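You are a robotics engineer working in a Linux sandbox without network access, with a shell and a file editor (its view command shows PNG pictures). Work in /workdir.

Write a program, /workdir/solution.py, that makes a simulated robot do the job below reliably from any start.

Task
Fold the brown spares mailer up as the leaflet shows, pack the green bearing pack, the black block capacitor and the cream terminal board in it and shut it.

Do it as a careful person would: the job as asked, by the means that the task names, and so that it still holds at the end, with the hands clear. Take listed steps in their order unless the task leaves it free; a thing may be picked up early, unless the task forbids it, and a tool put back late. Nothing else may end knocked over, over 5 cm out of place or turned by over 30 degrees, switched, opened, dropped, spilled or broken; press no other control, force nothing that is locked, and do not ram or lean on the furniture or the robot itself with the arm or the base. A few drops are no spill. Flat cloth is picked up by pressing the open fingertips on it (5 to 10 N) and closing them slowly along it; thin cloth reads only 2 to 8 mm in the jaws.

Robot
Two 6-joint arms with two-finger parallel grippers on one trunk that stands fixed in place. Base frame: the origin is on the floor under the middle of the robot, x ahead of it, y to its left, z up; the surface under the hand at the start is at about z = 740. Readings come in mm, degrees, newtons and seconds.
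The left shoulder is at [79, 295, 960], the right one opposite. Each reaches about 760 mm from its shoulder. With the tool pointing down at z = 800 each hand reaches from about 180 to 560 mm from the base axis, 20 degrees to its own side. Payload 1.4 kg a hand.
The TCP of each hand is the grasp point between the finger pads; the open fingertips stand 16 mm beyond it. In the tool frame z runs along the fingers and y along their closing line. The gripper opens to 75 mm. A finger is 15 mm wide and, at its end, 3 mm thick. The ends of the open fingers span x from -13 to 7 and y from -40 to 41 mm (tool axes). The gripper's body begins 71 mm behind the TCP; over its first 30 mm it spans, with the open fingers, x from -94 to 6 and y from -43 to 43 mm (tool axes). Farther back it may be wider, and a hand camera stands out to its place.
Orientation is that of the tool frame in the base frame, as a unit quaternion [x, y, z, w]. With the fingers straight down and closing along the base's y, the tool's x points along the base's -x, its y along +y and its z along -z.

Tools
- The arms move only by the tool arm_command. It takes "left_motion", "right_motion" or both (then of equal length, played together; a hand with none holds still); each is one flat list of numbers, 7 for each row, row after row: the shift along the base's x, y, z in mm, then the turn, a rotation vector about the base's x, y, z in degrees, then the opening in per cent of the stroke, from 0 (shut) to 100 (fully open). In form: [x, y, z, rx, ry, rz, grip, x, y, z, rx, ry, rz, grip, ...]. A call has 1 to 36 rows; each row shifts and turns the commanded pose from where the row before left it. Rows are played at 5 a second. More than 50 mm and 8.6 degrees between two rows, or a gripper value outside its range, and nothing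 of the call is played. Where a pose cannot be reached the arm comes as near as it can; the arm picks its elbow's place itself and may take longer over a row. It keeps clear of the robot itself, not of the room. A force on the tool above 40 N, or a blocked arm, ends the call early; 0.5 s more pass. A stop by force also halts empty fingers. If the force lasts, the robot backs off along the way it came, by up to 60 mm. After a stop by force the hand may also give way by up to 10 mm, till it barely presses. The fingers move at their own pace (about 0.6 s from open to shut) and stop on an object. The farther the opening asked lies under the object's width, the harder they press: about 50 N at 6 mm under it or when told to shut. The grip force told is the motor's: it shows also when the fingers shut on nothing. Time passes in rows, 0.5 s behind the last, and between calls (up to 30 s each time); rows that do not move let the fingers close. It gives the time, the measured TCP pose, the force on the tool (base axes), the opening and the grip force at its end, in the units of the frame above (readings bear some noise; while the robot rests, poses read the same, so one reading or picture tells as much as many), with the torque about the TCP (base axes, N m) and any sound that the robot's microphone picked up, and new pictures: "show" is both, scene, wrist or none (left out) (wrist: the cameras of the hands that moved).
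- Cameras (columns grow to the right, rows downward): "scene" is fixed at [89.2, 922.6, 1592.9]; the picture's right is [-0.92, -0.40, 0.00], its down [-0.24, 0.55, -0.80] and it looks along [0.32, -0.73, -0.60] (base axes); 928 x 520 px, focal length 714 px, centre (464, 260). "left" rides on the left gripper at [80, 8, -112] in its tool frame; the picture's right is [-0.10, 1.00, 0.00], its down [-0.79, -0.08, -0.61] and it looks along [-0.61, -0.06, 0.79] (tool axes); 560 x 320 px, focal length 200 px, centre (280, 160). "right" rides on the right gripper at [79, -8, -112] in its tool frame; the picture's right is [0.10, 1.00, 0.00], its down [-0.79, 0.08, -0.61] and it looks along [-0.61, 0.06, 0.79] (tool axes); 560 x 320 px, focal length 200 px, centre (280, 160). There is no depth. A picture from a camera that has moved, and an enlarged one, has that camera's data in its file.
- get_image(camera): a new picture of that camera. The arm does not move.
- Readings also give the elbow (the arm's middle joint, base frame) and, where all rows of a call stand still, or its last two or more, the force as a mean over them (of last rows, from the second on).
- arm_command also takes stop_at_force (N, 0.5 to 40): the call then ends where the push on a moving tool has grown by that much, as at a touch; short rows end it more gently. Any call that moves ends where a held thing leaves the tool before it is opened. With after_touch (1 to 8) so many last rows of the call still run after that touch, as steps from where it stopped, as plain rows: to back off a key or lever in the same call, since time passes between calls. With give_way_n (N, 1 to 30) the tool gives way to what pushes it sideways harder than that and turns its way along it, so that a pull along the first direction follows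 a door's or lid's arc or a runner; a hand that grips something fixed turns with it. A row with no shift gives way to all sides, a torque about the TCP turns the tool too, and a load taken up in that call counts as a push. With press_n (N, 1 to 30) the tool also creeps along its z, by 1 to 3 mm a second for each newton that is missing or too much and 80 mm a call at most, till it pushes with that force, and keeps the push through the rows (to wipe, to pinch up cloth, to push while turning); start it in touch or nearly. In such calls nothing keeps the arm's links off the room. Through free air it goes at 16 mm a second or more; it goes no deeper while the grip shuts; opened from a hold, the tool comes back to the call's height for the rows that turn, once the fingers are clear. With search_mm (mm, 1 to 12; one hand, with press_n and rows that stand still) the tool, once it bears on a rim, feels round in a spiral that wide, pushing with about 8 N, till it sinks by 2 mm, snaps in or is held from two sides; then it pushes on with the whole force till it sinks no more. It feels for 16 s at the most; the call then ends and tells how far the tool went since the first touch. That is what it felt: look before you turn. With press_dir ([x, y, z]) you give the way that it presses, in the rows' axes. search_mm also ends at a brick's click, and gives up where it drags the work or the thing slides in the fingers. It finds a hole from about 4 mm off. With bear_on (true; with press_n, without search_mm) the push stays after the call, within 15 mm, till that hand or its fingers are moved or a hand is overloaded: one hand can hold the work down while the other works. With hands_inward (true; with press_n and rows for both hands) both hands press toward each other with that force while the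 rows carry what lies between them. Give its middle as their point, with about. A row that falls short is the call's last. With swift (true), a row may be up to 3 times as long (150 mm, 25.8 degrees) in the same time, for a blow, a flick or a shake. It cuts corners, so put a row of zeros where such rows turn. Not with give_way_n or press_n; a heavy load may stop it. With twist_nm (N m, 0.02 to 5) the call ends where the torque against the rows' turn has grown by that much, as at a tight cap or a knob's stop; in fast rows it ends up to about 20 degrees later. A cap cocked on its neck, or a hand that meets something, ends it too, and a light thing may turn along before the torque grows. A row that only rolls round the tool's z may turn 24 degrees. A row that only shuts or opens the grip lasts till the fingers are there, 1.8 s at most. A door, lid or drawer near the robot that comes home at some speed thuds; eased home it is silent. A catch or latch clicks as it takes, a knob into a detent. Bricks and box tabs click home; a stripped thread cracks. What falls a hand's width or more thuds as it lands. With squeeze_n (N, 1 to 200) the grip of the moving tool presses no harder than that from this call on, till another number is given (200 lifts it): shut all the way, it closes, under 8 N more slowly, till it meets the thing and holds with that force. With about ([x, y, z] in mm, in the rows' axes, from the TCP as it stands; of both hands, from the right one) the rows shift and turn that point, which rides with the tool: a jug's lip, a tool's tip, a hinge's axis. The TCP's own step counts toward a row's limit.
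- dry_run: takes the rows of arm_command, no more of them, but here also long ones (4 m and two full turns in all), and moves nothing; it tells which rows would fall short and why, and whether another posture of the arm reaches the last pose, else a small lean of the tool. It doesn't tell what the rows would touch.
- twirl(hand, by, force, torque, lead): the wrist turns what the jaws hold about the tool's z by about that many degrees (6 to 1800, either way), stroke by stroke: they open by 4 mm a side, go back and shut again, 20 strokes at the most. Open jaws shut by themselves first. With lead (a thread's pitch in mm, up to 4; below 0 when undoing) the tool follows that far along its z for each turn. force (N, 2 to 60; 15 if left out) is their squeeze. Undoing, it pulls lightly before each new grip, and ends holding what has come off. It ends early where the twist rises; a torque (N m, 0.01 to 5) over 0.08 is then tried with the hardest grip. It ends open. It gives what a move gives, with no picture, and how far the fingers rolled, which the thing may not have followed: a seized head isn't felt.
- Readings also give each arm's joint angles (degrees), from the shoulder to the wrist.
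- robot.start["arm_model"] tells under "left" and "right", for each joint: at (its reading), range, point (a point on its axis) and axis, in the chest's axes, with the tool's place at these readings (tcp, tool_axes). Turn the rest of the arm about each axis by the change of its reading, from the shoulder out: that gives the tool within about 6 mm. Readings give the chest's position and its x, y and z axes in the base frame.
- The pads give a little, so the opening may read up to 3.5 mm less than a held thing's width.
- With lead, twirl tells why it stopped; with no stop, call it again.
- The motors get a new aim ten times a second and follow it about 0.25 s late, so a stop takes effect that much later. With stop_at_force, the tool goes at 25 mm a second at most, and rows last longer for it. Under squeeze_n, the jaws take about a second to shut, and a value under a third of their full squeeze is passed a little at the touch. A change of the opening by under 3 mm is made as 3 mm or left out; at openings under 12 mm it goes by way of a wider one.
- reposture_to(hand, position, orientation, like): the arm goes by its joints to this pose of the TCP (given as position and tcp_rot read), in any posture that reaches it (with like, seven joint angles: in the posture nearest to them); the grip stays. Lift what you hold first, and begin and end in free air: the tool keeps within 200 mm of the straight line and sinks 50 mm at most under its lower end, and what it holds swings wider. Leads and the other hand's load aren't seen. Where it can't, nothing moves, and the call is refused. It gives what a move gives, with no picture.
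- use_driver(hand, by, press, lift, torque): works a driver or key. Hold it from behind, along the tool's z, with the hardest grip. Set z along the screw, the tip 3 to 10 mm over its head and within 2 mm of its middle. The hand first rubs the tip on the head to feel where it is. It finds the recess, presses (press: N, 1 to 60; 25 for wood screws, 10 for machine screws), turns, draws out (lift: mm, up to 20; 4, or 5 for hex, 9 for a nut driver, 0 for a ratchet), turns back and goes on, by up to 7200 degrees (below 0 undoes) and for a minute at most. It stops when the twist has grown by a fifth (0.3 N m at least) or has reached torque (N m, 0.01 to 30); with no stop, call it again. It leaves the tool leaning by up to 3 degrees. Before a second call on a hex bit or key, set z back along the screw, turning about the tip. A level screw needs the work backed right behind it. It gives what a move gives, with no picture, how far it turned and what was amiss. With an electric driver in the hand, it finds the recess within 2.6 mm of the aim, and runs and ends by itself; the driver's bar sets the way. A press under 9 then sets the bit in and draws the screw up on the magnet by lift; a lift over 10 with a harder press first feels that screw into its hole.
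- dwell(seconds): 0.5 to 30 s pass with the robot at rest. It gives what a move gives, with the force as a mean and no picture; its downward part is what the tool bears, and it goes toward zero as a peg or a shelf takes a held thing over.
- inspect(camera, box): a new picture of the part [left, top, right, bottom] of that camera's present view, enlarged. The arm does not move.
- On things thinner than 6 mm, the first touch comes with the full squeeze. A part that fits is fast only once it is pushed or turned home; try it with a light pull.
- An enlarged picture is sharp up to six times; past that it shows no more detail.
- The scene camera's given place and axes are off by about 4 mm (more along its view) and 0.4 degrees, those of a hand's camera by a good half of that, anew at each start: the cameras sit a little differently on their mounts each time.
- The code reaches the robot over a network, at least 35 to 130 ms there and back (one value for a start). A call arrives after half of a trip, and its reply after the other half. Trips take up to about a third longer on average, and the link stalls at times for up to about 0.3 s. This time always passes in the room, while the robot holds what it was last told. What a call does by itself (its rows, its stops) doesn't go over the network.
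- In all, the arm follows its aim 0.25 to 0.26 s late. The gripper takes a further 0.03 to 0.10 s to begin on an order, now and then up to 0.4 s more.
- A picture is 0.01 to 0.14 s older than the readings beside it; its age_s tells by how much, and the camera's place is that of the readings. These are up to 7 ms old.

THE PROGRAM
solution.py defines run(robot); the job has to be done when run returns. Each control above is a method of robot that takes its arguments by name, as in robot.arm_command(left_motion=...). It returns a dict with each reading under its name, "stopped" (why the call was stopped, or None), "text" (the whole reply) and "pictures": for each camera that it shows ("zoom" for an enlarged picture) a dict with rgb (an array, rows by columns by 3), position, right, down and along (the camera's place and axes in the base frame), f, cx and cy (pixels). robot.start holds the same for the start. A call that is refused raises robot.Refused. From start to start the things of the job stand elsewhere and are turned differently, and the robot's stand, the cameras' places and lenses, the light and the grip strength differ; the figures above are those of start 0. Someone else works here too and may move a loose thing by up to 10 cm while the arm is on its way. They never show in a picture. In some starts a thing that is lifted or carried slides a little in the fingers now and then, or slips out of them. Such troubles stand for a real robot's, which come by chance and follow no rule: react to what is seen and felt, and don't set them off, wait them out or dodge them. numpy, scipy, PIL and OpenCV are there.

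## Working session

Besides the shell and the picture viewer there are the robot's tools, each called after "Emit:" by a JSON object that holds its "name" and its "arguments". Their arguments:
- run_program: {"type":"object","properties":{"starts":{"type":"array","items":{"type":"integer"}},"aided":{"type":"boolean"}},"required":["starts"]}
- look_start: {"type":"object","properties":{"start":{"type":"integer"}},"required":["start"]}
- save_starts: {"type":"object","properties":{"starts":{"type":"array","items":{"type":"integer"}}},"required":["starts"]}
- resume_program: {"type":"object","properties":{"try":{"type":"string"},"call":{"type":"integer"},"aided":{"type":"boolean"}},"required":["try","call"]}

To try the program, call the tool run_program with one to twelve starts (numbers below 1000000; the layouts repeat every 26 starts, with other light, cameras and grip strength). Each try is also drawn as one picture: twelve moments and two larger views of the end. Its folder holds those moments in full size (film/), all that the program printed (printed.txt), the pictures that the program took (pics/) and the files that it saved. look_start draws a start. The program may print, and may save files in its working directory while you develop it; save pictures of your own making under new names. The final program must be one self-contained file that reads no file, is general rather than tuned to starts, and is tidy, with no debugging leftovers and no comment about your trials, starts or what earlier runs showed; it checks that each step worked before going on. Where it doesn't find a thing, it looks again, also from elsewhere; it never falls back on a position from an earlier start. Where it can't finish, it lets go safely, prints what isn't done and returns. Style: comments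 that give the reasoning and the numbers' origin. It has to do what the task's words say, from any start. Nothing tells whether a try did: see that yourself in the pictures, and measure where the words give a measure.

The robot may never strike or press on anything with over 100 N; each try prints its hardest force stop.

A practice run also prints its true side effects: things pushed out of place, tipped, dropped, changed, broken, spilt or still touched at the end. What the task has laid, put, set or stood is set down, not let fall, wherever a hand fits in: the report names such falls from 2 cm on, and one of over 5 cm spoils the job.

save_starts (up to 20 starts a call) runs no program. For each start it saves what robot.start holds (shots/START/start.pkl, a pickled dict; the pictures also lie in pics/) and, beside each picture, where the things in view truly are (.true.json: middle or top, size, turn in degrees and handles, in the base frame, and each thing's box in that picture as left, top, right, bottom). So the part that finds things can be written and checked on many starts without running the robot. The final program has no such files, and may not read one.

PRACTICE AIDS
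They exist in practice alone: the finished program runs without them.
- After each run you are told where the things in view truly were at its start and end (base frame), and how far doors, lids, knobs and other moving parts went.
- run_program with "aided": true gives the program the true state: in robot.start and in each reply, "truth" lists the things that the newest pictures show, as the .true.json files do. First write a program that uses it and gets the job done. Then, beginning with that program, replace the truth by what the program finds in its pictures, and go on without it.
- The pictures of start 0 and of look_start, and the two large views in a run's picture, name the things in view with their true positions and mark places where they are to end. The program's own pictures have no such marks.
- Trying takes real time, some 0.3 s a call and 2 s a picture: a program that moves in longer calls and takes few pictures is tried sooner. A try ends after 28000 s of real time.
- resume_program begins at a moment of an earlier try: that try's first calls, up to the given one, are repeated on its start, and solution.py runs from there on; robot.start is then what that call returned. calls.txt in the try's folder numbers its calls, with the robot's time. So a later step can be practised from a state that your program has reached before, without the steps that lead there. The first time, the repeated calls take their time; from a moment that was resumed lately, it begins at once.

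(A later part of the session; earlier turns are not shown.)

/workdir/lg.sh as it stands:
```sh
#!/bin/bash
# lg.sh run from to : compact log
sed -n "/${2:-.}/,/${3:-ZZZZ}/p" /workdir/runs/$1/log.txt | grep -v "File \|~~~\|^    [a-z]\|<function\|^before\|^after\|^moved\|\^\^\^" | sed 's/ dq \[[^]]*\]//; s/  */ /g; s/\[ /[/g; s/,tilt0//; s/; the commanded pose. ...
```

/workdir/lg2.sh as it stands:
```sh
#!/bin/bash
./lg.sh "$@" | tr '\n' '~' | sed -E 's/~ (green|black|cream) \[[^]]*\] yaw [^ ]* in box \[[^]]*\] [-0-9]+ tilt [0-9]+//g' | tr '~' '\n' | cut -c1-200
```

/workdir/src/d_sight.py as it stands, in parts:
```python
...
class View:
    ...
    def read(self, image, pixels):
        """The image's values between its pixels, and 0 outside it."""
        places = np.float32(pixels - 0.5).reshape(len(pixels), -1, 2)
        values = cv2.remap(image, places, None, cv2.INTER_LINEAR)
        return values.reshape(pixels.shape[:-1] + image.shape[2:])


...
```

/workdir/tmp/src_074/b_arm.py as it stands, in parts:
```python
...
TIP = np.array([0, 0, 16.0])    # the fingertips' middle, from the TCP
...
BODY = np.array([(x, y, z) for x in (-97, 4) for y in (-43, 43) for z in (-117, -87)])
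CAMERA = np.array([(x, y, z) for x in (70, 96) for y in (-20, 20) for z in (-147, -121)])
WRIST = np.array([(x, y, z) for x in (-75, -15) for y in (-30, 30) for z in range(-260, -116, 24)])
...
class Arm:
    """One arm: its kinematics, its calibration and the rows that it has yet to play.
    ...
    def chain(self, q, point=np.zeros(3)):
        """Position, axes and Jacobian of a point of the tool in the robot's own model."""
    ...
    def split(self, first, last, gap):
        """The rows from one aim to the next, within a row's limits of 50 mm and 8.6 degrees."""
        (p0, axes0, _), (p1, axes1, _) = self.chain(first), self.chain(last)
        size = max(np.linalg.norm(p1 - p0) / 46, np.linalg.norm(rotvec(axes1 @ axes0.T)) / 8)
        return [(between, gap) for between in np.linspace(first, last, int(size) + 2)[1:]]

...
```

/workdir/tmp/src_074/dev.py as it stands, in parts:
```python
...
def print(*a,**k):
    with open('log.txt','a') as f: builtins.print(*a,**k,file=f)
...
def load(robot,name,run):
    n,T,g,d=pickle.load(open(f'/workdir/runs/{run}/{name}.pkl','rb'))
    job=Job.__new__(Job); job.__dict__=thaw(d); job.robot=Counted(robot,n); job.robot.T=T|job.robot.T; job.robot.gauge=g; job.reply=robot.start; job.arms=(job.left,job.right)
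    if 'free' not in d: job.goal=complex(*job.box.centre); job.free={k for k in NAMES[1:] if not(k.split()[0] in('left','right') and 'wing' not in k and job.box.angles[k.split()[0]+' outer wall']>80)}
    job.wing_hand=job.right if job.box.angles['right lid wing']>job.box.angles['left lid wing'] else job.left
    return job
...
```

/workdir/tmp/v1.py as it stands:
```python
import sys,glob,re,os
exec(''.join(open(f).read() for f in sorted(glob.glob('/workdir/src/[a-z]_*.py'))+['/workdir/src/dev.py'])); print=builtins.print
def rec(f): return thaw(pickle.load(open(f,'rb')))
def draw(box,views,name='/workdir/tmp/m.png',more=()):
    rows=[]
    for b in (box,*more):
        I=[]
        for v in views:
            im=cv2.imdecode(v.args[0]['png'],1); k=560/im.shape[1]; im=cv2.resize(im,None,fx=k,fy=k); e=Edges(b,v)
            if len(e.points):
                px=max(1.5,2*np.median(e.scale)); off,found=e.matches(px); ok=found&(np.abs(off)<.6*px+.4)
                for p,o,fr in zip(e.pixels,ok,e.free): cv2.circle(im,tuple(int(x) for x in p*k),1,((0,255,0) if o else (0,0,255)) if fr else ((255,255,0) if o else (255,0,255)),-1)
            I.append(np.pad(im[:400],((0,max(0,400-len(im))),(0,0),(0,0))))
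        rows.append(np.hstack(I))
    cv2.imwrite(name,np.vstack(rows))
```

```bash
cd /workdir; sed -n 130,358p src/b_arm.py
```

```text
        degrees to spare for friction and pushing; to that end the hand may lean by `lax` degrees."""
        if q is None:
            out = p - self.points[0]
            q = np.array([np.degrees(np.arctan2(out[1], out[0])), 30, 90, 45, 90, 0.0])
        low, high, weight = self.low + spare, self.high - spare, np.repeat([1, 25], 3)
        low[2] = 26 + spare     # the elbow is straight at 14 degrees, and can't be steered near there
        for count in range(30):
            here, now, jacobian = self.true_chain(q)
            miss = np.r_[p - here, np.radians(rotvec(axes @ now.T))]
            system = np.vstack([jacobian * weight[:, None], (1 + count / 2) * np.eye(6)]) * np.pi / 180
            bounds = np.clip([low - q, high - q], [[-25], [-24]], [[24], [25]])
            step = lsq_linear(system, np.r_[weight * miss, np.zeros(6)], bounds, "bvls").x
            if np.abs(step).max() < 0.02:
                break
            q = q + step
        return q if np.linalg.norm(miss[:3]) < 1 and np.degrees(np.linalg.norm(miss[3:])) < lax else None

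    def reaches(self, p, axes, spare=4):
        """Whether the hand takes just this pose with ease, and is clear of the robot's stand in it."""
        hand = p + np.vstack([BODY, CAMERA, WRIST]) @ axes.T
        if (hand[:, [0, 2]] < STAND).all(1).any():
            return False
        return self.solve(p, axes, spare=spare, lax=0.5) is not None

    def give(self, q, push):
        """How far the aim must lead the joints for a force and moment (N mm) at the fingertips."""
        jacobian = self.chain(q + self.offset, TIP)[2]
        return np.degrees(jacobian.T @ push / 1000 / STIFFNESS)

    def firmest(self):
        """The hardest push down in the posture last queued. Where the joints trail their aims by
        13 degrees in all, the robot stops the arm as blocked; a quarter less is safe."""
        return 9.8 / np.linalg.norm(self.give(self.wanted, np.r_[Z, 0, 0, 0]))

    def digs(self, p, axes, way):
        """How much the arm's give lowers fingertips that are dragged this way along the table, for
        each mm that the same force would press them down. Near 1 they jam."""
        q = self.solve(p, axes)
        down = self.chain(q + self.offset, TIP)[2][2]
        return (down @ self.give(q, np.r_[way, 0, 0, 0])) / (down @ self.give(q, np.r_[Z, 0, 0, 0]))

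    def step(self, q, push):
        """Queue one posture; a joint that moves is led by its friction."""
        change = q - self.wanted
        moves = np.abs(change) > np.where(np.sign(change) == self.heading, 0, 0.15)
        self.heading = np.where(moves, np.sign(change), self.heading)
        self.wanted = np.where(moves, q, self.wanted)
        lag = np.where(self.heading > 0, self.friction[1], self.friction[0]) * (self.heading != 0)
        self.push = push
        self.command(self.wanted + lag + self.give(q, push))

    def split(self, first, last, gap):
        """The rows from one aim to the next, within a row's limits of 50 mm and 8.6 degrees."""
        (p0, axes0, _), (p1, axes1, _) = self.chain(first), self.chain(last)
        size = max(np.linalg.norm(p1 - p0) / 46, np.linalg.norm(rotvec(axes1 @ axes0.T)) / 8)
        return [(between, gap) for between in np.linspace(first, last, int(size) + 2)[1:]]

    def command(self, aim):
        aim = np.clip(aim, self.low, self.high)
        self.rows += self.split(self.aim, aim, self.gap)
        self.aim = aim

    def motion(self, count):
        """The next rows in the robot's form: shifts and turns from the last commanded pose."""
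        flat = []
        for aim, gap in self.wait(count - len(self.rows)).rows[:count]:
            (p0, axes0, _), (p1, axes1, _) = self.chain(self.sent), self.chain(aim)
            flat += [*(p1 - p0), *rotvec(axes1 @ axes0.T), np.clip(gap / OPEN, 0, 1) * 100]
            self.sent = aim
        return [float(v) for v in flat]

    def resume(self):
        """Lead from the measured posture back to the queued rows."""
        self.sent = self.told
        self.rows[:1] = self.split(self.told, *(self.rows or [(self.aim, self.gap)])[0])

    def to(self, p=None, axes=None, gap=None, push=(0, 0, 0), speed=120, by=0):
        """Queue a straight move to a pose (or `by` a shift), ending with that push."""
        p0, axes0 = self.pose(self.wanted)
        p = (p0 if p is None else p) + by
        twist = np.zeros(3) if axes is None else rotvec(axes @ axes0.T)
        push0, push = self.push, np.r_[push, 0, 0, 0][:6]
        self.gap = self.gap if gap is None else gap
        count = 1 + int(max(np.linalg.norm(p - p0) * 5 / speed, np.linalg.norm(twist) / 7,
                            np.linalg.norm((push - push0)[:3]) / 4))
        for part in np.arange(1, count + 1) / count:
            q = self.solve(p0 + (p - p0) * part, spin(twist * part) @ axes0, self.wanted)
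            if q is None:
                raise OutOfReach(f"the {self.name} hand can't reach {np.round(p)}")
            self.step(q, push0 + (push - push0) * part)
        return self

    def swing(self, p, axes, gap=None):
        """Queue a move by the joints, for free air: it never runs into a joint's limit."""
        goal = self.solve(p, axes)
        if goal is None:
            raise OutOfReach(f"the {self.name} hand can't reach {np.round(p)}")
        return self.posture(goal, gap)

    def posture(self, goal, gap=None):
        """Queue a move to these joint angles that doesn't dip on its way."""
        self.gap = self.gap if gap is None else gap
        (p0, axes0), (p, axes) = self.pose(self.wanted), self.pose(np.array(goal))
        count = 1 + int(max(np.linalg.norm(p - p0) / 40, np.linalg.norm(rotvec(axes @ axes0.T)) / 7,
                            np.abs(goal - self.wanted).max() / 9))
        for q, height in zip(np.linspace(self.wanted, goal, count + 1)[1:],
                             np.linspace(p0[2], p[2], count + 1)[1:]):
            here, now = self.pose(q)
            raised = self.solve(np.r_[here[:2], height], now, q) if here[2] < height - 3 else None
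            self.step(q if raised is None else raised, np.zeros(6))
        return self

    def back(self, distance, gap=None):
        """Queue a move back along the fingers."""
        return self.to(by=-distance * self.pose(self.wanted)[1][:, 2], gap=gap)

    def wait(self, rows=1, gap=None):
        self.gap = self.gap if gap is None else gap
        self.rows += [(self.aim, self.gap)] * rows
        return self

    def across(self):
        """How far the fingertips, as last queued, are beyond the line 60 mm short of the middle."""
        return self.side * self.pose(self.wanted)[0][1] + 60

    def miss(self):
        return self.pose(self.wanted)[0] - self.pose()[0]

    def learn_friction(self):
        """At the end of a move in free air a joint's lag is its friction."""
        for joint in np.flatnonzero(self.heading):
            way = self.heading[joint]
            lag = way * np.clip(way * (self.aim[joint] - self.q[joint]), 0.1, 2.8)
            self.friction[int(way > 0), joint] += 0.3 * (lag - self.friction[int(way > 0), joint])

    def correct(self):
        """Queue a nudge against what the fingertips miss. The shoulder and elbow stick most, so
        the lighter joints take the larger share; each one that moves is led by its friction."""
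        give = self.give(self.wanted, self.push)
        lag = self.aim - self.q - give
        jacobian = np.radians(self.chain(self.q + self.offset, TIP)[2][:3])
        share = np.array([1, 0.25, 0.5, 1, 1, 0.3])
        shared = jacobian * share
        step = 0.5 * (self.wanted - self.q)
        step += share * np.linalg.solve(shared.T @ shared + 0.05 * np.eye(6),
                                        shared.T @ (self.miss() - jacobian @ step))
        moves = np.abs(step) * np.linalg.norm(jacobian, axis=0) > 0.35
        lead = np.where(step > 0, self.friction[1], self.friction[0])
        loaded = (np.sign(step) == np.sign(lag)) & (np.abs(lag) > 0.8 * np.abs(lead))
        self.heading = np.where(moves, np.sign(step), self.heading)
        self.command(np.where(moves, self.q + step + np.where(loaded, lag, 0.85 * lead) + give,
                              self.aim))


class Rig:
    """Both arms, and the calls that play their queued rows."""

    def __init__(self, robot):
        self.robot = robot
        self.left, self.right = Arm(robot.start, "left"), Arm(robot.start, "right")
        self.arms = (self.left, self.right)
        self.reply = robot.start
        self.clicks = 0
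        self.astray = False     # whether a commanded pose may differ from the one that was sent

    def other(self, arm):
        return self.left if arm is self.right else self.right

    def take(self, reply):
        self.reply = reply
        self.clicks += sum(line.count("click") for line in reply["text"].splitlines() if "heard" in line)
        for arm in self.arms:
            arm.read(reply)
        return reply

    def meet(self):
        """Let the arm with fewer queued rows wait for the other."""
        count = max(len(arm.rows) for arm in self.arms)
        for arm in self.arms:
            arm.wait(count - len(arm.rows))

    def play(self, **options):
        """Play the queued rows of both arms together, 36 to a call.

        Card that slides between the open jaws counts as a held thing lost. Such a stop drops
        the commanded poses of both arms, so they are taken up again and the rest is played.
        """
        while busy := [arm for arm in self.arms if arm.rows]:
            count = min(36, max(len(arm.rows) for arm in busy))
            motions = {arm.name + "_motion": arm.motion(count) for arm in busy}
            stop = self.take(self.robot.arm_command(**motions, **options))["stopped"]
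            self.astray |= bool(stop)
            if stop and "left the tool" not in stop:
                for arm in self.arms:
                    arm.restart()
                raise Stopped(stop)
            row = re.search(r"row (\d+)", stop or "")
            for arm in self.arms:
                del arm.rows[:int(row[1]) - 1 if row else count]
                if stop:
                    arm.resume()
            short = re.findall(r"short by ([\d.]+) mm and ([\d.]+) degrees", self.reply["text"])
            if any(float(way) > 2 or float(angle) > 1 for way, angle in short):
                self.astray = True
                raise Stopped("an arm fell short of its pose")

    def regain(self, posture):
        """After a stop, go to a posture by the robot's own planner: that sets the commanded poses
        anew. Where it finds no way, the measured poses stand in for them till the next time."""
        with suppress(self.robot.Refused):
            for arm in sorted(self.arms, key=Arm.across, reverse=True) if self.astray else ():
                p, axes, _ = arm.chain(np.array(posture))
                self.take(self.robot.reposture_to(
                    hand=arm.name, position=p.tolist(), like=np.insert(posture, 2, 0).tolist(),
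                    orientation=Rotation.from_matrix(axes).as_quat().tolist()))
                arm.sent, arm.heading = np.array(posture, float), np.zeros(6)
                arm.cancel()
            self.astray = False

    def settle(self, arm, within=1.5, tries=3):
        """Play the rows and bring this hand, which is in free air, to where it is wanted."""
        self.play()
        arm.learn_friction()
        for _ in range(tries):
            if np.linalg.norm(arm.miss()) < within:
                break
            arm.correct()
            self.play()
```

```bash
cd /workdir; sed -n 1,128p src/b_arm.py; ./lg2.sh 074_start61 | sed -n 212,235p | cut -c1-170; grep -h "meet the robot" runs/0[5-7]*/log.txt | wc -l;  grep -l "meet the robot" runs/0[5-7]*/log.txt
```

```text
# ------------------------------------------------------------------------------------- the arms

JOINTS = [0, 1, 3, 4, 5, 6]     # the readings list a seventh joint, which is fixed
TIP = np.array([0, 0, 16.0])    # the fingertips' middle, from the TCP
OPEN = 75.0
LANDING = 18        # mm/s; fingertips that meet the bare table twice as fast can jolt it with 40 N
# Each joint is a spring toward its aim, in N m per radian, and lags by its friction, in degrees
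# when it moves down or up its range. Both were identified from aims against readings.
STIFFNESS = np.array([80, 80, 80, 10, 10, 10.0])
FRICTION = np.array([[-0.45, -1.65, -0.75, -1.1, -0.8, -0.8], [0.45, 1.15, 0.85, 0.8, 0.8, 0.8]])
# What the motors' readings don't show, identified with the hand cameras: a link trails its motor by
# the gear's play, and sags by so many degrees for each 100 mm of lever that the hand's weight has.
PLAY = np.array([0.15, 0.05, 0.04, 0.09, 0.08, 0.07])
SAG = np.array([0, 0.12, 0.13, 0.39, 0.70, 0.27])
HAND_MIDDLE = np.array([-35, 0, -95.0])
# A finger's outline in the tool's axes, from its tip: its back edge (its straight edge is at x = 5),
# its thickness and z. Measured on pictures, like the gripper's body and the camera's cube.
FINGER = [(-8, 2.5, 0), (-33, 7, -31), (-61, 18, -59), (-95, 23, -69), (-95, 23, -80)]
BODY = np.array([(x, y, z) for x in (-97, 4) for y in (-43, 43) for z in (-117, -87)])
CAMERA = np.array([(x, y, z) for x in (70, 96) for y in (-20, 20) for z in (-147, -121)])
WRIST = np.array([(x, y, z) for x in (-75, -15) for y in (-30, 30) for z in range(-260, -116, 24)])
STAND = (180, 880)      # the front and the top of the plate that carries the arms, with 10 mm to spare


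def fingers(gap, margin=0):
    return [np.array([(x, side * y, z + margin) for back, thick, z in FINGER for x in (back - margin, 5 + margin)
                      for y in (gap / 2 - margin, gap / 2 + thick + margin)]) for side in (-1, 1)]


class OutOfReach(Stuck):
    pass


class Stopped(Stuck):
    pass


def lowest(axes):
    """How far the lowest corner of the shut fingertips lies below their middle."""
    return -min(axes[2] @ [x, y, 0] for x in (-8, 5) for y in (-2.5, 2.5))


class Arm:
    """One arm: its kinematics, its calibration and the rows that it has yet to play.

    All poses are those of the fingertips' middle. The joints are soft, so a pose is turned into
    joint angles, the lag of friction and the give under a wanted push are added to these, and the
    pose that this gives is what the robot is told.
    """

    def __init__(self, start, name):
        self.name = name
        self.side = 1 if name == "right" else -1
        model = start["arm_model"][name]
        chest = np.array([0, 0, round(start["chest position"][2], -1)])
        self.at = np.array(model["at"])[JOINTS]
        self.low, self.high = np.array(model["range"])[JOINTS].T + [[1], [-1]]
        self.points = np.array(model["point"])[JOINTS] + chest
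        self.axes = np.array([unit(model["axis"][j]) for j in JOINTS])
        self.tcp = np.array(model["tcp"]) + chest
        self.tool = Rotation.from_matrix(np.array(model["tool_axes"]).T).as_matrix()
        self.offset = np.zeros(6)       # true joint angles less their readings
        self.shift = np.zeros(3)        # true place of the arm's foot less the model's
        self.tilt = np.zeros(2)         # true turn of the foot about x and y
        self.mount = np.zeros(6)        # true place and turn of the camera, in its own axes
        self.friction = FRICTION.copy()
        self.gap, self.heading = OPEN, np.zeros(6)
        self.source = None      # the pose in which it took up the part that it holds
        self.read(start)
        self.restart()
        (p, axes, _), picture = self.chain(self.told, TIP), start["pictures"][name]
        self.lens = axes.T @ (picture["position"] - p), axes.T @ camera_axes(picture)

    def restart(self):
        """Take the measured posture as the commanded one."""
        self.sent, self.heading = self.told, np.zeros(6)
        self.cancel()

    def cancel(self):
        """Drop the queued rows."""
        self.aim, self.wanted, self.push, self.rows = self.sent, self.q, np.zeros(6), []

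    def read(self, reply):
        """Joint angles are told to 0.1 degree; the TCP's position (0.1 mm) sharpens them."""
        q = np.array(reply[self.name + "_joint angles"])[JOINTS]
        p, _, jacobian = self.chain(q)
        system = np.vstack([np.eye(6) / 0.04, np.radians(jacobian[:3]) / 0.1])
        miss = np.r_[np.zeros(6), (reply[self.name + "_position"] - p) / 0.1]
        self.told = q + np.linalg.lstsq(system, miss, rcond=None)[0]
        self.q = self.told - PLAY * self.heading
        self.opening = reply[self.name + "_finger_gap"]

    def chain(self, q, point=np.zeros(3)):
        """Position, axes and Jacobian of a point of the tool in the robot's own model."""
        axes, origin = np.eye(3), np.zeros(3)
        pivots, lines = [], []
        for pivot, axis, angle in zip(self.points, self.axes, q - self.at):
            pivots.append(axes @ pivot + origin)
            lines.append(axes @ axis)
            axes = axes @ turn(axis, angle)
            origin = pivots[-1] - axes @ pivot
        p = axes @ (self.tcp + self.tool @ point) + origin
        lines = np.array(lines)
        return p, axes @ self.tool, np.vstack([np.cross(lines, p - pivots).T, lines.T])

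    def true_chain(self, q):
        """The fingertips' position, axes and Jacobian with all the arm's errors allowed for."""
        lever = -self.chain(q, HAND_MIDDLE)[2][2]
        p, axes, jacobian = self.chain(q + self.offset + SAG * lever / 100, TIP)
        foot, tilt = self.points[0], turn(X, self.tilt[0]) @ turn(Y, self.tilt[1])
        return foot + self.shift + tilt @ (p - foot), tilt @ axes, jacobian

    def pose(self, q=None):
        """Where the fingertips truly are in this posture (the present one if none)."""
        return self.true_chain(self.q if q is None else q)[:2]

    def camera(self, q=None):
        """The true place and axes of this hand's camera."""
        (p, axes), (place, lens) = self.pose(q), self.lens
        return p + axes @ (place + lens @ self.mount[:3]), axes @ lens @ spin(self.mount[3:])

    def hand(self):
        """The fingers and the gripper's body as they stand now, each by its corners."""
        p, axes = self.pose()
        return [p + solid @ axes.T for solid in (*fingers(self.opening, 1.5), BODY, WRIST)]

    def solve(self, p, axes, q=None, spare=2, lax=12):
[look ] c446 t867 box(405,-4,-88)   share 0.91 (407,-4,-88) FW89 BW90 lid-24 | d(2.1,0.3,-0.3) LLW-3
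 spot cream terminal board 1.82 [266. -212.] 132
 err [1.9 1.1] 1.0
 grip miss [-1.5 -1. 0.5] lean 10
 opening 35.1 36.0
 spot cream terminal board 1.82 [427. -206.] 15
 err [2.9 0.1] 1.0
 spot cream terminal board 1.72 [427. -206.] 15
 err [2.9 0.1] 1.0
 grip miss [-2. 0.4 0.9] lean 20
 opening 55.1 56.0
 hang 0.520593340351752
 slid, short by -4.0
 spot cream terminal board 0.83 [404. -49.] 0
 out 1.4210854715202004e-14
[look ] c477 t919 box(405,-4,-88)   share 0.91 (407,-3,-88) FW89 BW90 lid-25 | d(1.9,0.7,-0.3) LLW-4
== fill done, cpu 39
CHECKPOINT packed call 477
[wing pinched] c485 t936 box(405,-3,-88) FW89 lid-25 RLW158  r tip [27. 76.3 114.2] miss [1. 2.4 -2.9] F [-0.2 0.8 -0. ] gap 26.7
[look RLW] c490 t948 box(405,-4,-88) RLW95  share 0.91 (408,-3,-88) RLW95 FW89 BW90 lid-24 | d(3.0,1.6,-0.2) tuck-3 LWT+3 LLW-4
[wing pinched] c496 t963 box(406,-3,-88) LLW160  l tip [26.9 77.1 114.4] miss [0.6 0.5 -2.9] F [-0.4 0.4 -0.7] gap 25.7
[look LLW] c501 t975 box(406,-3,-88) LLW95 lid-24 RIW98  share 0.90 (407,-3,-88) LLW95 FW90 BW90 lid-24 | d(1.3,0.2,-0.4) tuck-3 LWT+3
CHECKPOINT wings call 501
[tuck pinched] c505 t989 box(408,-3,-88) tuck32  l tip [16.7 101.3 177.1] miss [-1.7 -0.9 -9.9] F [-0.8 0.9 -2.5] gap 5.1
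39
runs/056_start1/log.txt
runs/062_start15/log.txt
runs/062_start18/log.txt
runs/062_start22/log.txt
runs/063_start1/log.txt
runs/064_start1/log.txt
runs/073_start48/log.txt
runs/074_start61/log.txt
```

```bash
cd /workdir; cat > tmp/v13.py <<'E'
exec(open('/workdir/tmp/v1.py').read())
def trace(run):
    f=open(f'/workdir/runs/{run}/trace.pkl','rb'); L=[]
    try:
        while 1: L.append(pickle.load(f))
    except EOFError: return L
st=pickle.load(open(sorted(glob.glob('/workdir/shots/*/start.pkl'))[0],'rb'))
A={n:Arm(st,n) for n in('left','right')}
for run in ['073_start48','074_start61','064_start1','062_start15','062_start18','062_start22']:
    seen=0
    for n,k,kw,r in trace(run):
        for l in r['text'].split('\n'):
            if "meet the robot" in l:
                seen+=1
                if seen>2 and n not in(386,419): continue
                name=l.split()[0]; a=A[name if name in A else 'left']; a.read(r); p,ax,_=a.chain(a.told,TIP)
                h=lambda S:(p+S@ax.T)
                print(run,n,l[:20],l[-45:],'\n    q',a.told,'tip',p,'z',ax[:,2].round(2).tolist(),'x',ax[:,0].round(2).tolist(),'elbow',r[a.name+'_elbow'],'\n    minx body %.0f cam %.0f wrist %.0f; cam'%(h(BODY)[:,0].min(),h(CAMERA)[:,0].min(),h(WRIST)[:,0].min()),h(CAMERA).mean(0),'lowz',h(CAMERA)[:,2].min())
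print(A['right'].points,A['right'].low,A['right'].high)
E
python3 tmp/v13.py
```

```text
073_start48 143 right hand out of re bot's body; short by 20.0 mm and 0.0 degrees) 
    q [ 65.6  15.5 136.1   3.3 107.4 -33.1] tip [266.4 -32.9 793.5] z [0.44, 0.24, -0.86] x [0.13, -0.97, -0.21] elbow [98.1, -217.0, 1213.9] 
    minx body 164 cam 193 wrist 116; cam [ 218.5 -146.1  892.1] lowz 869.0241515268241
073_start48 152 right hand out of re bot's body; short by 25.0 mm and 0.0 degrees) 
    q [ 65.5  14.6 135.7   4.7 107.4 -33.1] tip [266.6 -33.3 798.7] z [0.44, 0.24, -0.86] x [0.13, -0.97, -0.21] elbow [95.9, -221.1, 1216.0] 
    minx body 164 cam 193 wrist 116; cam [ 218.6 -146.4  897.4] lowz 874.3333177656585
074_start61 20 right hand out of re obot's body; short by 6.0 mm and 0.0 degrees) 
    q [  23.5    5.7  145.4   32.3   80.6 -104.7] tip [ 260.  -226.4  776. ] z [-0.12, 0.13, -0.98] x [0.6, -0.78, -0.17] elbow [103.2, -281.1, 1222.9] 
    minx body 178 cam 301 wrist 208; cam [ 326.1 -307.9  893.6] lowz 878.2515608277171
074_start61 31 right hand out of re obot's body; short by 9.0 mm and 1.0 degrees) 
    q [  23.6    4.8  145.5   32.7   80.3 -104.1] tip [ 259.5 -225.3  778.7] z [-0.11, 0.13, -0.98] x [0.6, -0.78, -0.18] elbow [98.9, -283.0, 1223.0] 
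    minx body 177 cam 299 wrist 207; cam [ 324.5 -308.1  896. ] lowz 880.6969093469903
074_start61 386 right hand out of re obot's body; short by 7.0 mm and 1.0 degrees) 
    q [  24.3    6.2  145.6   29.5   80.4 -104.5] tip [ 267.5 -219.1  773.9] z [-0.09, 0.14, -0.99] x [0.62, -0.77, -0.17] elbow [104.1, -280.0, 1222.1] 
    minx body 182 cam 306 wrist 210; cam [ 330.6 -302.1  892.1] lowz 876.7167774710109
074_start61 419 right hand out of re obot's body; short by 3.0 mm and 1.0 degrees) 
    q [  24.     6.3  145.6   29.6   80.4 -104.1] tip [ 266.8 -220.7  773.4] z [-0.09, 0.14, -0.99] x [0.61, -0.78, -0.17] elbow [105.1, -280.1, 1222.2] 
    minx body 182 cam 305 wrist 210; cam [ 329.5 -304.2  891.5] lowz 876.2346025630621Traceback (most recent call last):
  File "/workdir/tmp/v13.py", line 11, in <module>
    for n,k,kw,r in trace(run):
                    ~~~~~^^^^^
  File "/workdir/tmp/v13.py", line 3, in trace
    f=open(f'/workdir/runs/{run}/trace.pkl','rb'); L=[]
FileNotFoundError: [Errno 2] No such file or directory: '/workdir/runs/064_start1/trace.pkl'
```

```bash
cd /workdir; grep -n "reaches(" src/*.py | cut -c1-150; for s in 76 77 55 57; do echo == $s; ./lg2.sh 074_start$s | grep -B4 -A2 "TROUBLE" | cut -c1-175; done
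```

```text
src/b_arm.py:147:    def reaches(self, p, axes, spare=4):
src/g_parts.py:72:                    if arm.reaches(p, axes) and arm.reaches(p + 50 * Z, axes):
src/g_parts.py:175:                if arm.reaches(p, axes) and arm.reaches(p + 50 * Z, axes):
src/g_parts.py:177:                    packable = any(arm.reaches(*grip_pose(laid.centre, TABLE, laid.yaw + 90 * quarter, PACKING_LEAN), 10)
src/h_place.py:91:                    if (all(arm.reaches(p, axes) for p in (track[0], track[5], track[3],
src/k_fold.py:99:                     if all(arm.reaches(*pose(pivot, roll, lean)) for roll in (-7, top))), 40)
== 76
 flat 470 [439.7 -25.4] 28.29687410416722
[flat] c60 t177 box(439,-25,28) 
 push right (30+276j) 35 70 -> 464 -100 0
 !! 65 stopped in row 20 (right hand): the force on the tool passed its limit at 40 N (the readings are from after the stop)
TROUBLE Stopped('stopped in row 20 (right hand): the force on the tool passed its limit at 40 N (the readings are from after the stop)
 flat 552 [457.9 -75.8] 20.78905288505848
[flat] c73 t200 box(458,-76,21) 
--
[under] c143 t360 box(387,-0,-88) LLW24  l tip [94.7 177.4 22.4] miss [-1.8 0.6 -1.3] F [-1.4 0.7 -0.4] gap 36.0
[wing held] c144 t362 box(387,-1,-88) LLW26  l tip [98.4 179.6 15.3] miss [-3.8 -1.3 -0.5] F [-1.1 0.3 0. ] gap 12.6
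[lifted] c145 t366 box(387,-1,-88) BW56 LLW40 lid-2  l tip [97.1 110.5 115.9] miss [-2.8 -5. -2.4] F [0.4 -3.4 1.4] gap 2.4
 !! 147 left hand OOR: row 1 (row 1: the arm can't take that pose from this posture; short by 0.0 mm and 3.0 degrees)
TROUBLE Stopped('an arm fell short of its pose')
[look BW] c155 t379 box(389,-1,-90) BW17 LLW19  share 0.92 (389,-3,-90) BW18 FW19 lid-2 | d(0.1,-1.7,0.4) 
RETRY ['back wall']
--
[under] c159 t388 box(389,-1,-90) LLW14  l tip [88.4 175.2 23.7] miss [4.5 2.8 -2.5] F [0.7 -0. 0.5] gap 35.7
[wing held] c160 t390 box(389,-1,-90) BW10 LLW24  l tip [90.3 179.5 20.1] miss [4.2 -1.3 -5.2] F [1.2 -0.5 0.1] gap 12.2
[lifted] c161 t394 box(388,-0,-88) BW65 LLW37 lid-6  l tip [91.6 102.8 116.9] miss [2.7 -1.2 -1.8] F [2.6 -4.4 1.5] gap 2.7
 !! 163 left hand OOR: row 1 (row 1: the arm can't take that pose from this posture; short by 0.0 mm and 3.0 degrees)
TROUBLE Stopped('an arm fell short of its pose')
[look BW] c171 t407 box(387,-2,-86,tilt28) BW35 LLW23 lid1  share 0.24 (431,2,-84) BW-16 FW14 lid0 | d(43.7,3.8,1.6) FW-3 BW-51 tuck+104 RBE+23 ROW-18 LBE+103 LLW-7
[look BW] c174 t407 box(387,-2,-86,tilt28)   share 0.28 (417,1,-89) BW-9 FW24 lid-2 | d(30.2,3.6,-3.1) FW+7 BW-44 lid-3 tuck+105 RFE+31 ROW+3 LFE+24 LBE+101 LLW-10
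--
[look LIW] c293 t770 box(418,4,-90) LBE87 LFE89  share 0.94 (417,3,-89) LIW9 FW82 BW80 lid-9 | d(-0.7,-0.7,0.7) FW+3 lid-3 RFE-7 LFE-5 LLW-3
CHECKPOINT ears call 293
felt 1.5
[under] c303 t789 box(418,4,-90) FW88  l tip [208.5 -8.9 6. ] miss [-12.5 -5.1 1.5] F [-7.4 2. -2.8] gap 0.0
TROUBLE Stopped('the fingertip did not get under the inner wall')
[look LOW] c309 t800 box(419,2,-90) LIW10  share 0.94 (419,1,-90) LOW-2 FW88 BW80 lid-10 | d(-0.6,-1.2,0.5) lid-4 RFE-4 LFE-3 LWT+3
RETRY side 0
--
[look LOW] c330 t852 box(410,6,-91)   share 0.94 (409,5,-90) LOW90 FW90 BW89 lid-9 | d(-0.8,-1.0,0.6) RBE+3 ROW-3 LWT+4
CHECKPOINT s1 call 330
felt 0.8
[under] c338 t866 box(410,6,-91)   r tip [209.6 -13.7 4.6] miss [-13.6 -0.3 2.1] F [-9.6 3.5 -4.4] gap 0.0
TROUBLE Stopped('the fingertip did not get under the inner wall')
[look ROW] c344 t877 box(414,27,-92) RIW9  share 0.94 (414,26,-91) ROW-1 FW91 BW89 lid-9 | d(-0.5,-1.0,0.5) FW+3 RBE+3 LLW-3
RETRY side 0
== 77
 flat 574 [394.7 14.4] -39.425434978229816
[flat] c66 t184 box(394,15,-39) 
 push right (-125.8+182j) 35 70 -> 411 -69 -68
 !! 70 stopped in row 11 (right hand): the force on the tool passed its limit at 40 N (the readings are from after the stop)
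TROUBLE Stopped('stopped in row 11 (right hand): the force on the tool passed its limit at 40 N (the readings are from after the stop)
 flat 552 [401.3 5.7] -44.2720039820374
[flat] c78 t206 box(400,6,-44) 
--
[under] c137 t325 box(384,2,-89) LLW22  l tip [96.3 179.7 21.2] miss [-3.4 -1.7 -1.7] F [-2. 0.8 -0.7] gap 36.0
[wing held] c138 t327 box(384,2,-89) LLW27  l tip [96.9 181.7 15.3] miss [-2.4 -3.5 -0.5] F [-0.7 0.1 0.1] gap 15.5
[lifted] c139 t331 box(384,2,-89) BW57 LLW40 lid-3  l tip [96.9 111.5 116.8] miss [-2.5 -6.1 -3.7] F [0.2 -3.1 1.1] gap 2.5
 !! 141 left hand OOR: row 1 (row 1: the arm can't take that pose from this posture; short by 0.0 mm and 3.0 degrees)
TROUBLE Stopped('an arm fell short of its pose')
[look BW] c149 t344 box(385,2,-90) BW22 LLW19 lid-1  share 0.95 (388,2,-90) BW22 FW17 lid-0 | d(2.2,0.7,0.1) 
[flat] c155 t357 box(386,1,-91) BW134 lid-14  l tip [67.5 29.7 35.1] miss [-1.5 -3. -0.6] F [-0.2 -7.4 -7.8] gap 0.0
== 55
 flat 442 [342.1 -23.1] 146.74983879123548
[flat] c46 t143 box(340,-23,146) 
 push left (-165+53.3j) 25 0 -> 356 41 182
 !! 51 stopped in row 5 (left hand): the force on the tool passed its limit at 40 N (the readings are from after the stop)
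TROUBLE Stopped('stopped in row 5 (left hand): the force on the tool passed its limit at 40 N (the readings are from after the stop)
 flat 447 [341.4 -17. ] 149.44990669354618
[flat] c59 t165 box(342,-18,149) 
--
[wing held] c134 t317 box(360,-14,-87) RLW25  r tip [97.5 179.1 14.7] miss [-3. -0.9 0.2] F [-0.6 -0.1 0.1] gap 15.0
[lifted] c135 t321 box(359,-14,-87) BW58 lid-4 RLW40  r tip [96.5 109.7 114.2] miss [-2.1 -4.1 -0.7] F [1.2 -4.4 1.9] gap 2.4
[look BW] c141 t331 box(359,-14,-87) BW24 lid1 RLW20  share 0.94 (360,-14,-87) BW23 FW16 lid2 | d(0.9,-0.6,0.0) 
 !! 144 stopped in row 3 (right hand): the force on the tool passed its limit at 40 N (the readings are from after the stop)
TROUBLE Stopped('stopped in row 3 (right hand): the force on the tool passed its limit at 40 N (the readings are from after the stop)
[look BW] c152 t350 box(360,-14,-87)   share 0.94 (360,-14,-87) BW23 FW16 lid2 | d(-0.3,-0.3,0.1) 
RETRY ['back wall']
== 57
slid 2 -9.5 -0.0
gap 74.1 miss [-0.8 0.6 2.5]
[rolled] c65 t218 box(397,3,-92) FW42  r tip [43.9 -59.6 19.1] miss [1.1 0.2 4.3] F [-0.3 -1.4 -16.4] gap 60.6
 !! 66 right hand OOR: row 1 (row 1: joint 4 at its end (1 is at the shoulder); short by 0.0 mm and 6.0 degrees)
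TROUBLE Stopped('an arm fell short of its pose')
 !! 68 right hand OOR: row 1 (row 1: joint 4 at its end (1 is at the shoulder); short by 59.0 mm and 6.0 degrees)
[look FW] c74 t226 box(398,3,-92) FW18  share 0.98 (398,2,-92) FW19 BW0 lid0 | d(-0.4,-0.7,0.0) 
```

```bash
cd /workdir; cat src/k_fold.py src/l_walls.py
```

```text
# ------------------------------------------------------------------- what all the folds share

# A crease yields at a nearly constant moment, in N mm for each mm of its length. Held for 5 s and
# let go, it keeps 0.57 of the angle that it was bent to. So a panel that has to stand upright by
# itself is first bent to 140 degrees or more.
YIELD = 1.15


class Folder(Placer):
    def fold(self, creases, step, *details, also={}):
        """Do a step, with more effort each time, till the pictures show that it worked. `creases`
        gives the angle that each is expected to keep and the least that will do; `also` tells
        what the step does to others."""
        expected = also | {name: usual for name, (usual, _) in creases.items()}
        for effort in (0, 1, 2, 3, 4, 2, 4):
            self.recentre(effort)
            self.attempt(step, *details, effort)
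            self.look(expected, list(creases))
            if not (short := [name for name, (_, least) in creases.items() if self.box.angles[name] < least]):
                return
            print('RETRY', short); save(self, f'retry{self.robot.n}')  #d
        raise Stuck(f"the {short[0]} did not stay folded")

    def recentre(self, effort):
        """Bring the mailer back into both hands' reach if it has slid or been moved. After a
        failed try it has to lie twice as near its place, and for the front wall, whose hand works
        close to the robot's stand, farther out."""
        far = HOME + 8 * min(effort, 2)
        for count in range(3):
            (x, y), angles = self.box.centre, self.box.angles
            slack = 0.5 if effort and not count else 1
            straight = abs(y) < 34 * slack and abs(wrap(self.box.yaw + 90)) < 9 * slack
            if angles["back wall"] < 10 and not (straight and abs(x - self.goal.real) < 25):
                self.place_blank()
            elif angles["back wall"] > 60 > angles["front wall"] and x < far - 8:
                self.attempt(self.tow, self.left, far + 3 - x)
            elif angles["front wall"] > 60 and angles["lid"] < 10 and not (straight and abs(x - HOME - 6) < 16 * slack):
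                self.attempt(self.drag, self.left if y > 0 else self.right)
            else:
                return
            self.look()

    def tow(self, arm, distance):
        """Push the mailer away from the robot by the foot of its back wall."""
        f = self.box.frame(arm)
        axes = f.aim((-0.15, 0.85, -1), X)
        start = f.at(0, 25, CARD + 6) + lowest(axes) * Z
        arm.swing(start + f.way(0, -25, 70), axes, 0).to(start)
        self.settle(arm, 2)
        arm.to(start + f.way(0, 25, 0), speed=50)
        arm.to(by=distance * X, push=X, speed=50).wait(1)
        arm.to(by=f.way(0, -15, 8)).to(by=f.way(0, -35, 75))

    def drag(self, arm):
        """Pinch the front wall beside its notch and draw the mailer home."""
        f, home = self.box.frame(arm), Frame((HOME + 2, 0), -90, arm.side)
        along, grip = (-0.3, 0, -1), (38, -WALL - 42 * cos(self.box.angles["front wall"]), 42)
        self.give_room(arm)
        arm.swing(f.at(*grip) + 80 * Z, f.aim(along, X), 40).to(f.at(*grip) + 28 * Z)
        self.settle(arm, 3)
        arm.to(f.at(*grip), speed=60).wait(4, 0)
        self.play(squeeze_n=15)
        arm.to(home.at(38, -WALL, 42), home.aim(along, X), speed=50).wait(2).wait(2, 30).to(by=80 * Z)
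        self.play(squeeze_n=200)

    def prise(self, arm, crease, out, width, top, effort, least_lean=0):
        """Start a flap that lies flat on the table, so that a fingertip fits under it.

        The open jaws straddle it: one fingertip slides on the table up to its rim, the other then
        bears on the card behind the crease. They close gently, and a quick roll about the second,
        up to the angle `top`, carries the rim up by friction. The crease keeps a third of that.
        """
        f = self.box.frame(arm)
        rim = f.at(*crease, 0) + width * f.way(*out)
        out, ahead = f.way(*out), f.way(out[1], out[0], 0)
        behind = OPEN - width

        def across(roll):
            return out * cos(roll) + Z * sin(roll)

        def pose(pivot, roll, lean, gap=OPEN):
            axes = attitude(across(roll - 90) * cos(lean) + ahead * sin(lean), -ahead)
            return pivot + 5 * sin(lean) * Z + across(roll) * gap / 2, axes

        def borne(push, roll, offset):
            """A push that is borne so far inward of the jaws' middle."""
            return np.r_[push, np.cross(-offset * across(roll), push)]

        def outer_tip():
            """How far it is beyond the rim, and over the table."""
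            p, axes = arm.pose()
            tip = p + axes[:, 1] * np.sign(axes[:, 1] @ out) * OPEN / 2 - rim
            return tip @ out, tip[2] - 5 * sin(lean)

        # Rolled back by 7 degrees, the hand lands on its outer fingertip alone, 6 mm off the rim.
        pivot = rim + 6 * out - OPEN * across(-7)
        lean = next((lean for lean in range(least_lean, 41, 5)
                     if all(arm.reaches(*pose(pivot, roll, lean)) for roll in (-7, top))), 40)
        p, axes = pose(pivot, -7, lean)
        arm.swing(p + 50 * Z - 20 * ahead, axes, OPEN).to(p + 8 * Z, speed=80)
        force = min(18 + 2 * min(effort, 2), arm.firmest())
        self.settle(arm)
        arm.to(p - Z, speed=30).to(push=borne(-3 * Z, -7, -OPEN / 2))
        self.play()
        print('lean', lean, 'force %.1f' % force, 'landed %.1f %.1f' % outer_tip())  #d
        down = 2 * Z * (outer_tip()[1] > -3.5)      # else the rim is beyond the table's edge
        for count in range(1, 8):
            if outer_tip()[0] < -1.5:
                break
            arm.to(p - 4 * count * out, push=borne(-down - 2 * out, -7, -OPEN / 2))
            self.play()
        print('slid', count, '%.1f %.1f' % outer_tip())  #d
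        pivot = rim + (outer_tip()[0] - OPEN) * out + CARD * Z
        arm.wanted = arm.q
        arm.to(*pose(pivot, -3, lean), push=-4 * Z).to(push=borne(-force * Z, -3, 0.35 * OPEN))
        self.play()
        arm.wait(4, 68)
        self.play(squeeze_n=0.7 * force)    # any harder, and the inner fingertip slides
        print('gap', arm.opening, 'miss', arm.miss())  #d
        for roll in np.linspace(0, top, 7)[1:]:
            gap = np.sqrt(width ** 2 - (behind * sin(roll)) ** 2) + behind * cos(roll)
            arm.to(*pose(pivot, roll, lean, gap), gap=50, push=borne(-force * Z, roll, gap / 2))
        arm.wait(1)
        self.probe(arm, 'rolled')  #d
        self.play()
        arm.wait(2, OPEN).to().to(by=5 * out + 15 * Z).to(p + 60 * Z - 20 * ahead, axes)
        self.play(squeeze_n=200)

    def press(self, arm, p, axes, force):
        """Queue the shut fingertips down on the card at p."""
        p = p + lowest(axes) * Z
        arm.swing(p + 75 * Z, axes, 0).to(p + 6 * Z).to(p, speed=30)
        arm.to(push=-min(force, arm.firmest()) * Z)

    def hold(self, holder, x, y, along, camera, force=14):
        """The mailer weighs half a newton, and a long crease takes 4 N at its panel's end: one hand
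        has to hold the base down while the other folds."""
        f = self.box.frame(holder)
        self.press(holder, f.at(x, y, CARD), f.aim(along, camera), force)

    def release(self, arm):
        """Queue both hands away from the mailer, the holding one last."""
        holder = self.other(arm)
        self.lift(arm, 130)
        self.meet()
        arm.posture(REST, OPEN)
        holder.to().to(by=90 * unit(Z - holder.pose(holder.wanted)[1][:, 2])).posture(REST, OPEN)

    def slip_under(self, arm, entry, inside, axes, drag=1.5, gap=0):
        """Slide the lower fingertip under a prised flap, from `entry` on the table to `inside`.

        A tilted finger that is pushed along the table digs in, so it feels the table first and
        then keeps 1.5 to 3 mm above it.
        """
        level = lowest(axes) * Z + gap / 2 * axes[:, 1] * np.sign(axes[2, 1])
        arm.swing(entry + level + 55 * Z, axes, gap).to(entry + level + 7 * Z)
        self.settle(arm, 2.5)
        arm.to(entry + level - Z, speed=LANDING).to(push=-4 * Z)
        self.play()
        felt = arm.pose()[0][2] + 0.7 - TABLE - level[2]    # 4 N bend the arm by 0.7 mm unseen
        print('felt %.1f' % felt)  #d
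        if -5 < felt < 3.5:     # else the entry lies beyond the table's edge, or the hand on a part
            level += felt * Z
        arm.to(entry + level + 1.5 * Z)
        self.settle(arm, 1.2)
        arm.to(inside + level + (1.5 + np.linalg.norm(inside - entry) / 20) * Z, speed=50,
               push=drag * unit(inside - entry))
        self.probe(arm, 'under')  #d
        self.play()

    def insist(self, arm, seconds):
        """Push harder till the fingertips are where they are wanted, and stay: a crease that is
        held takes more set."""
        self.play()
        for _ in range(3):
            way = unit(arm.push[:3])
            short = arm.miss() @ way
            if short < 1.8:
                break
            arm.to(push=arm.push[:3] + way * min(3, 0.3 * short))
            self.play()
        self.probe(arm, 'flat')  #d
        self.dwell(seconds)

    def dwell(self, seconds):
        self.play()
        self.take(self.robot.dwell(seconds=seconds))

# ------------------------------------------------- the front and back walls, and their ears


class WallFolder(Folder):
    def walls(self):
        """The front wall is prised first, since the hand that does it needs the room over the back
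        wall. The back wall has no rim of its own: it is raised by a wing of the lid."""
        self.fold({"front wall": (16, 9)}, self.prise_front, self.right)
        arm = min(self.arms, key=lambda arm: np.linalg.norm(self.box.frame(arm).at(100, 174, 0) - arm.points[0]))
        self.wing_hand = arm
        save(self, 'prised')  #d
        self.fold({SIDES[arm.side] + "lid wing": (17, 9)}, self.prise_wing, arm)
        save(self, 'wing')  #d
        self.fold({"back wall": (27, 19)}, self.lift_lid, arm)
        self.fold({"back wall": (80, 65)}, self.crease_back, arm)
        save(self, 'back')  #d
        # Bent right over, the front wall splays its ears on the side panels.
        self.fold({"front wall": (88, 80)}, self.crease_front, self.right,
                  also={side + "front ear": -18 for side in SIDES.values()})
        save(self, 'walls')  #d

    def prise_front(self, arm, effort):
        self.prise(arm, (45, -WALL), -Y, 57.8, 34 + 2 * effort, effort)

    def prise_wing(self, arm, effort):
        self.prise(arm, (WING, 174), X, 48.8, 30 + 2 * effort, effort)

    def lift_lid(self, arm, effort):
        """Pinch the prised wing and carry the lid up about the back wall's crease, which keeps
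        some 27 of those 60 degrees."""
        f = self.box.frame(arm)
        axes = f.aim((-cos(35) * cos(26), cos(35) * sin(26), -sin(35)), -Y)
        hinge, line = f.at(0, WALL, CARD / 2), np.cross(f.way(0, 1, 0), Z)
        pinch = f.at(WING + 22 * cos(38), 178, CARD / 2 + 22 * sin(38))

        def carry(angle, push):
            arm.to(hinge + turn(line, angle) @ (pinch - hinge), turn(line, 0.85 * angle) @ axes,
                   push=turn(line, angle) @ Z * push, speed=100)

        self.hold(self.other(arm), 10, -3, (-0.4, 0.3, -1), X)
        self.slip_under(arm, f.at(138, 174, 0), f.at(104, 178, 0), axes, drag=0.5, gap=36)
        arm.to(pinch, gap=0, speed=30).wait(4)
        self.play(squeeze_n=20)
        self.probe(arm, 'wing held')  #d
        for angle in np.linspace(0, 60 + 2 * effort, 7)[1:]:
            carry(angle, 2)
        arm.wait(5)
        self.probe(arm, 'lifted')  #d
        for angle in (50, 40, 30):
            carry(angle, 0)
        self.play()
        arm.wait(3, 30).back(55)
        self.play(squeeze_n=200)
        self.release(arm)

    def crease_back(self, arm, effort):
        """The shut fingers come in from the side under the lid and sweep it upright. Then they drop
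        below the lid's crease and bend the wall alone over the base."""
        f = self.box.frame(arm)
        top, low = 140 + 3 * effort, min(self.box.angles["back wall"], 80) - 14

        def pose(angle, radius, x, rise, bearing):
            """The fingertips 6 mm behind the wall at this angle; rise and bearing are the hand's."""
            p = f.at(x, WALL + radius * cos(angle) + 6 * sin(angle), CARD / 2 + radius * sin(angle) - 6 * cos(angle))
            return p, f.aim((-cos(rise) * cos(bearing), cos(rise) * sin(bearing), -sin(rise)), -Y)

        self.hold(self.other(arm), 10, -3, (-0.15, 0.85, -1), X)
        entry, axes = pose(low, 78, 165, 27, 10)
        arm.swing(entry + f.way(15, 0, 50), axes, 0).to(entry)
        self.settle(arm, 2.5)
        arm.to(*pose(low, 78, 100, 27, 10)).to(*pose(low + 1, 76, 62, 27, 10))
        for angle, *rest in ((30, 74, 62, 25, 6), (48, 73, 64, 23, 0), (66, 72, 66, 22, -5),
                             (84, 70, 66, 22, -8), (88, 42, 66, 22, -8)):
            if angle > low:
                arm.to(*pose(angle, *rest), push=2 * f.way(0, -sin(angle), cos(angle)))
        for angle in np.linspace(100, top, 6):
            arm.to(*pose(angle, 44, 66, 26, 0), push=angle / 30 * f.way(0, -sin(angle), cos(angle)))
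        self.insist(arm, 8)
        for angle in np.linspace(top, 68, 5)[1:]:
            arm.to(*pose(angle, 40, 66, 22, 0))
        arm.to(by=f.way(85, 0, 15))
        self.release(arm)

    def crease_front(self, arm, effort):
        """The shut fingertips lift the prised wall by its rim and bend it over the base."""
        f, x = self.box.frame(arm), 40
        now, top = self.box.angles["front wall"], 149 + min(effort, 3)

        def axes(angle):
            """The hand leans out of the way of the wall and of the holding hand."""
            return f.aim((-np.interp(angle, [30, 100], [0.2, 0.7]), np.interp(angle, [20, 75], [0.52, 0.85]), -1), X)

        def arc(angle, radius):
            return f.at(x, -WALL - radius * cos(angle) - 5 * sin(angle),
                        CARD / 2 + radius * sin(angle) - 5 * cos(angle))

        self.hold(self.other(arm), 25, 16, (-0.7, 0.16, -1), X, 20)
        if now < 40:
            self.slip_under(arm, f.at(x, -121, 0), f.at(x, -112, 0), axes(0), drag=0)
            # The wall's angle, and the fingertips' y and z while its rim rides on them.
            for angle, y, z in ((20, -111.5, 9), (32, -107.5, 20), (45, -99, 31), (60, -86, 41),
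                                (75, -73, 47), (90, -61, 49)):
                square, along = f.way(0, sin(angle), cos(angle)), f.way(0, cos(angle), -sin(angle))
                arm.to(f.at(x, y, z), axes(angle), speed=60,
                       push=(2.2 + angle / 35) * square + max(0, 1.5 - angle / 50) * along)
            self.probe(arm, 'upright')  #d
        else:
            arm.swing(arc(now - 15, 42) + f.way(0, -15, 60), axes(now - 15), 0).to(arc(now - 15, 42))
            self.settle(arm, 3)
        for angle in np.r_[np.arange(now, 95, 12) if now >= 40 else [], np.linspace(102, top, 5)]:
            force = np.clip((angle - now) / 10, 0, 5)
            arm.to(arc(angle, 46 if now < 40 else 42), axes(angle), push=force * f.way(0, sin(angle), cos(angle)))
        self.insist(arm, 9)
        for angle in np.linspace(top, 70, 5)[1:]:
            arm.to(arc(angle, 44))
        self.release(arm)

    def hold_inside(self, holder):
        """Over a side wall that is up, the hand stands straighter to keep its body off it."""
        up = self.box.angles[SIDES[holder.side] + "outer wall"] > 25
        self.hold(holder, 20 if up else 28, -8, (-0.1 if up else -0.3, 0.52, -1), -Y)

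    def fold_ears(self, arm, effort):
        """The hand comes down well out to the side, clear of the lid and its wing."""
        f = self.box.frame(arm)
        self.hold_inside(self.other(arm))
        arm.swing(f.at(215, 0, 75), f.aim((-cos(21), 0.1, -sin(21)), -Y), 0)
        for end, ear in ((1, "back ear"), (-1, "front ear")):
            if self.box.angles[SIDES[arm.side] + ear] < 68:
                self.fold_ear(arm, end)
        self.release(arm)

    def fold_ear(self, arm, end):
        """Sweep the back (1) or the front (-1) ear round to 155 degrees, which leaves it at 86. The
        fingertips start low: a wall that is pushed past upright jams its ear on the side panel. They
        rise with the ear's lower edge, and sink at the end, so that their friction draws the wall upright."""
        f = self.box.frame(arm)
        bearing = 16 if end > 0 else 5
        axes = f.aim((-cos(21) * cos(bearing), cos(21) * sin(bearing), -sin(21)), -Y)

        def arc(angle):
            radius = np.interp(angle, [0, 60], [44, 38])
            return f.at(EAR + radius * cos(angle) + 8 * sin(angle),
                        end * (WALL - radius * sin(angle) + 8 * cos(angle)),
                        np.interp(angle, [-36, 0, 45, 90, 155], [34, 23, 28, 33, 22]))

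        start = arc(-36)
        arm.to(start + f.way(50, 0, 10), axes, speed=160).to(start + f.way(35, 0, 0))
        self.settle(arm, 3)
        arm.to(start)
        for angle in np.linspace(0, 155, 9):
            arm.to(arc(angle), push=angle / 200 * f.way(-sin(angle), -end * cos(angle), 0))
        self.insist(arm, 5)
        for angle in (130, 105, 80):
            arm.to(arc(angle))
        arm.to(by=f.way(60, 0, 10))
```

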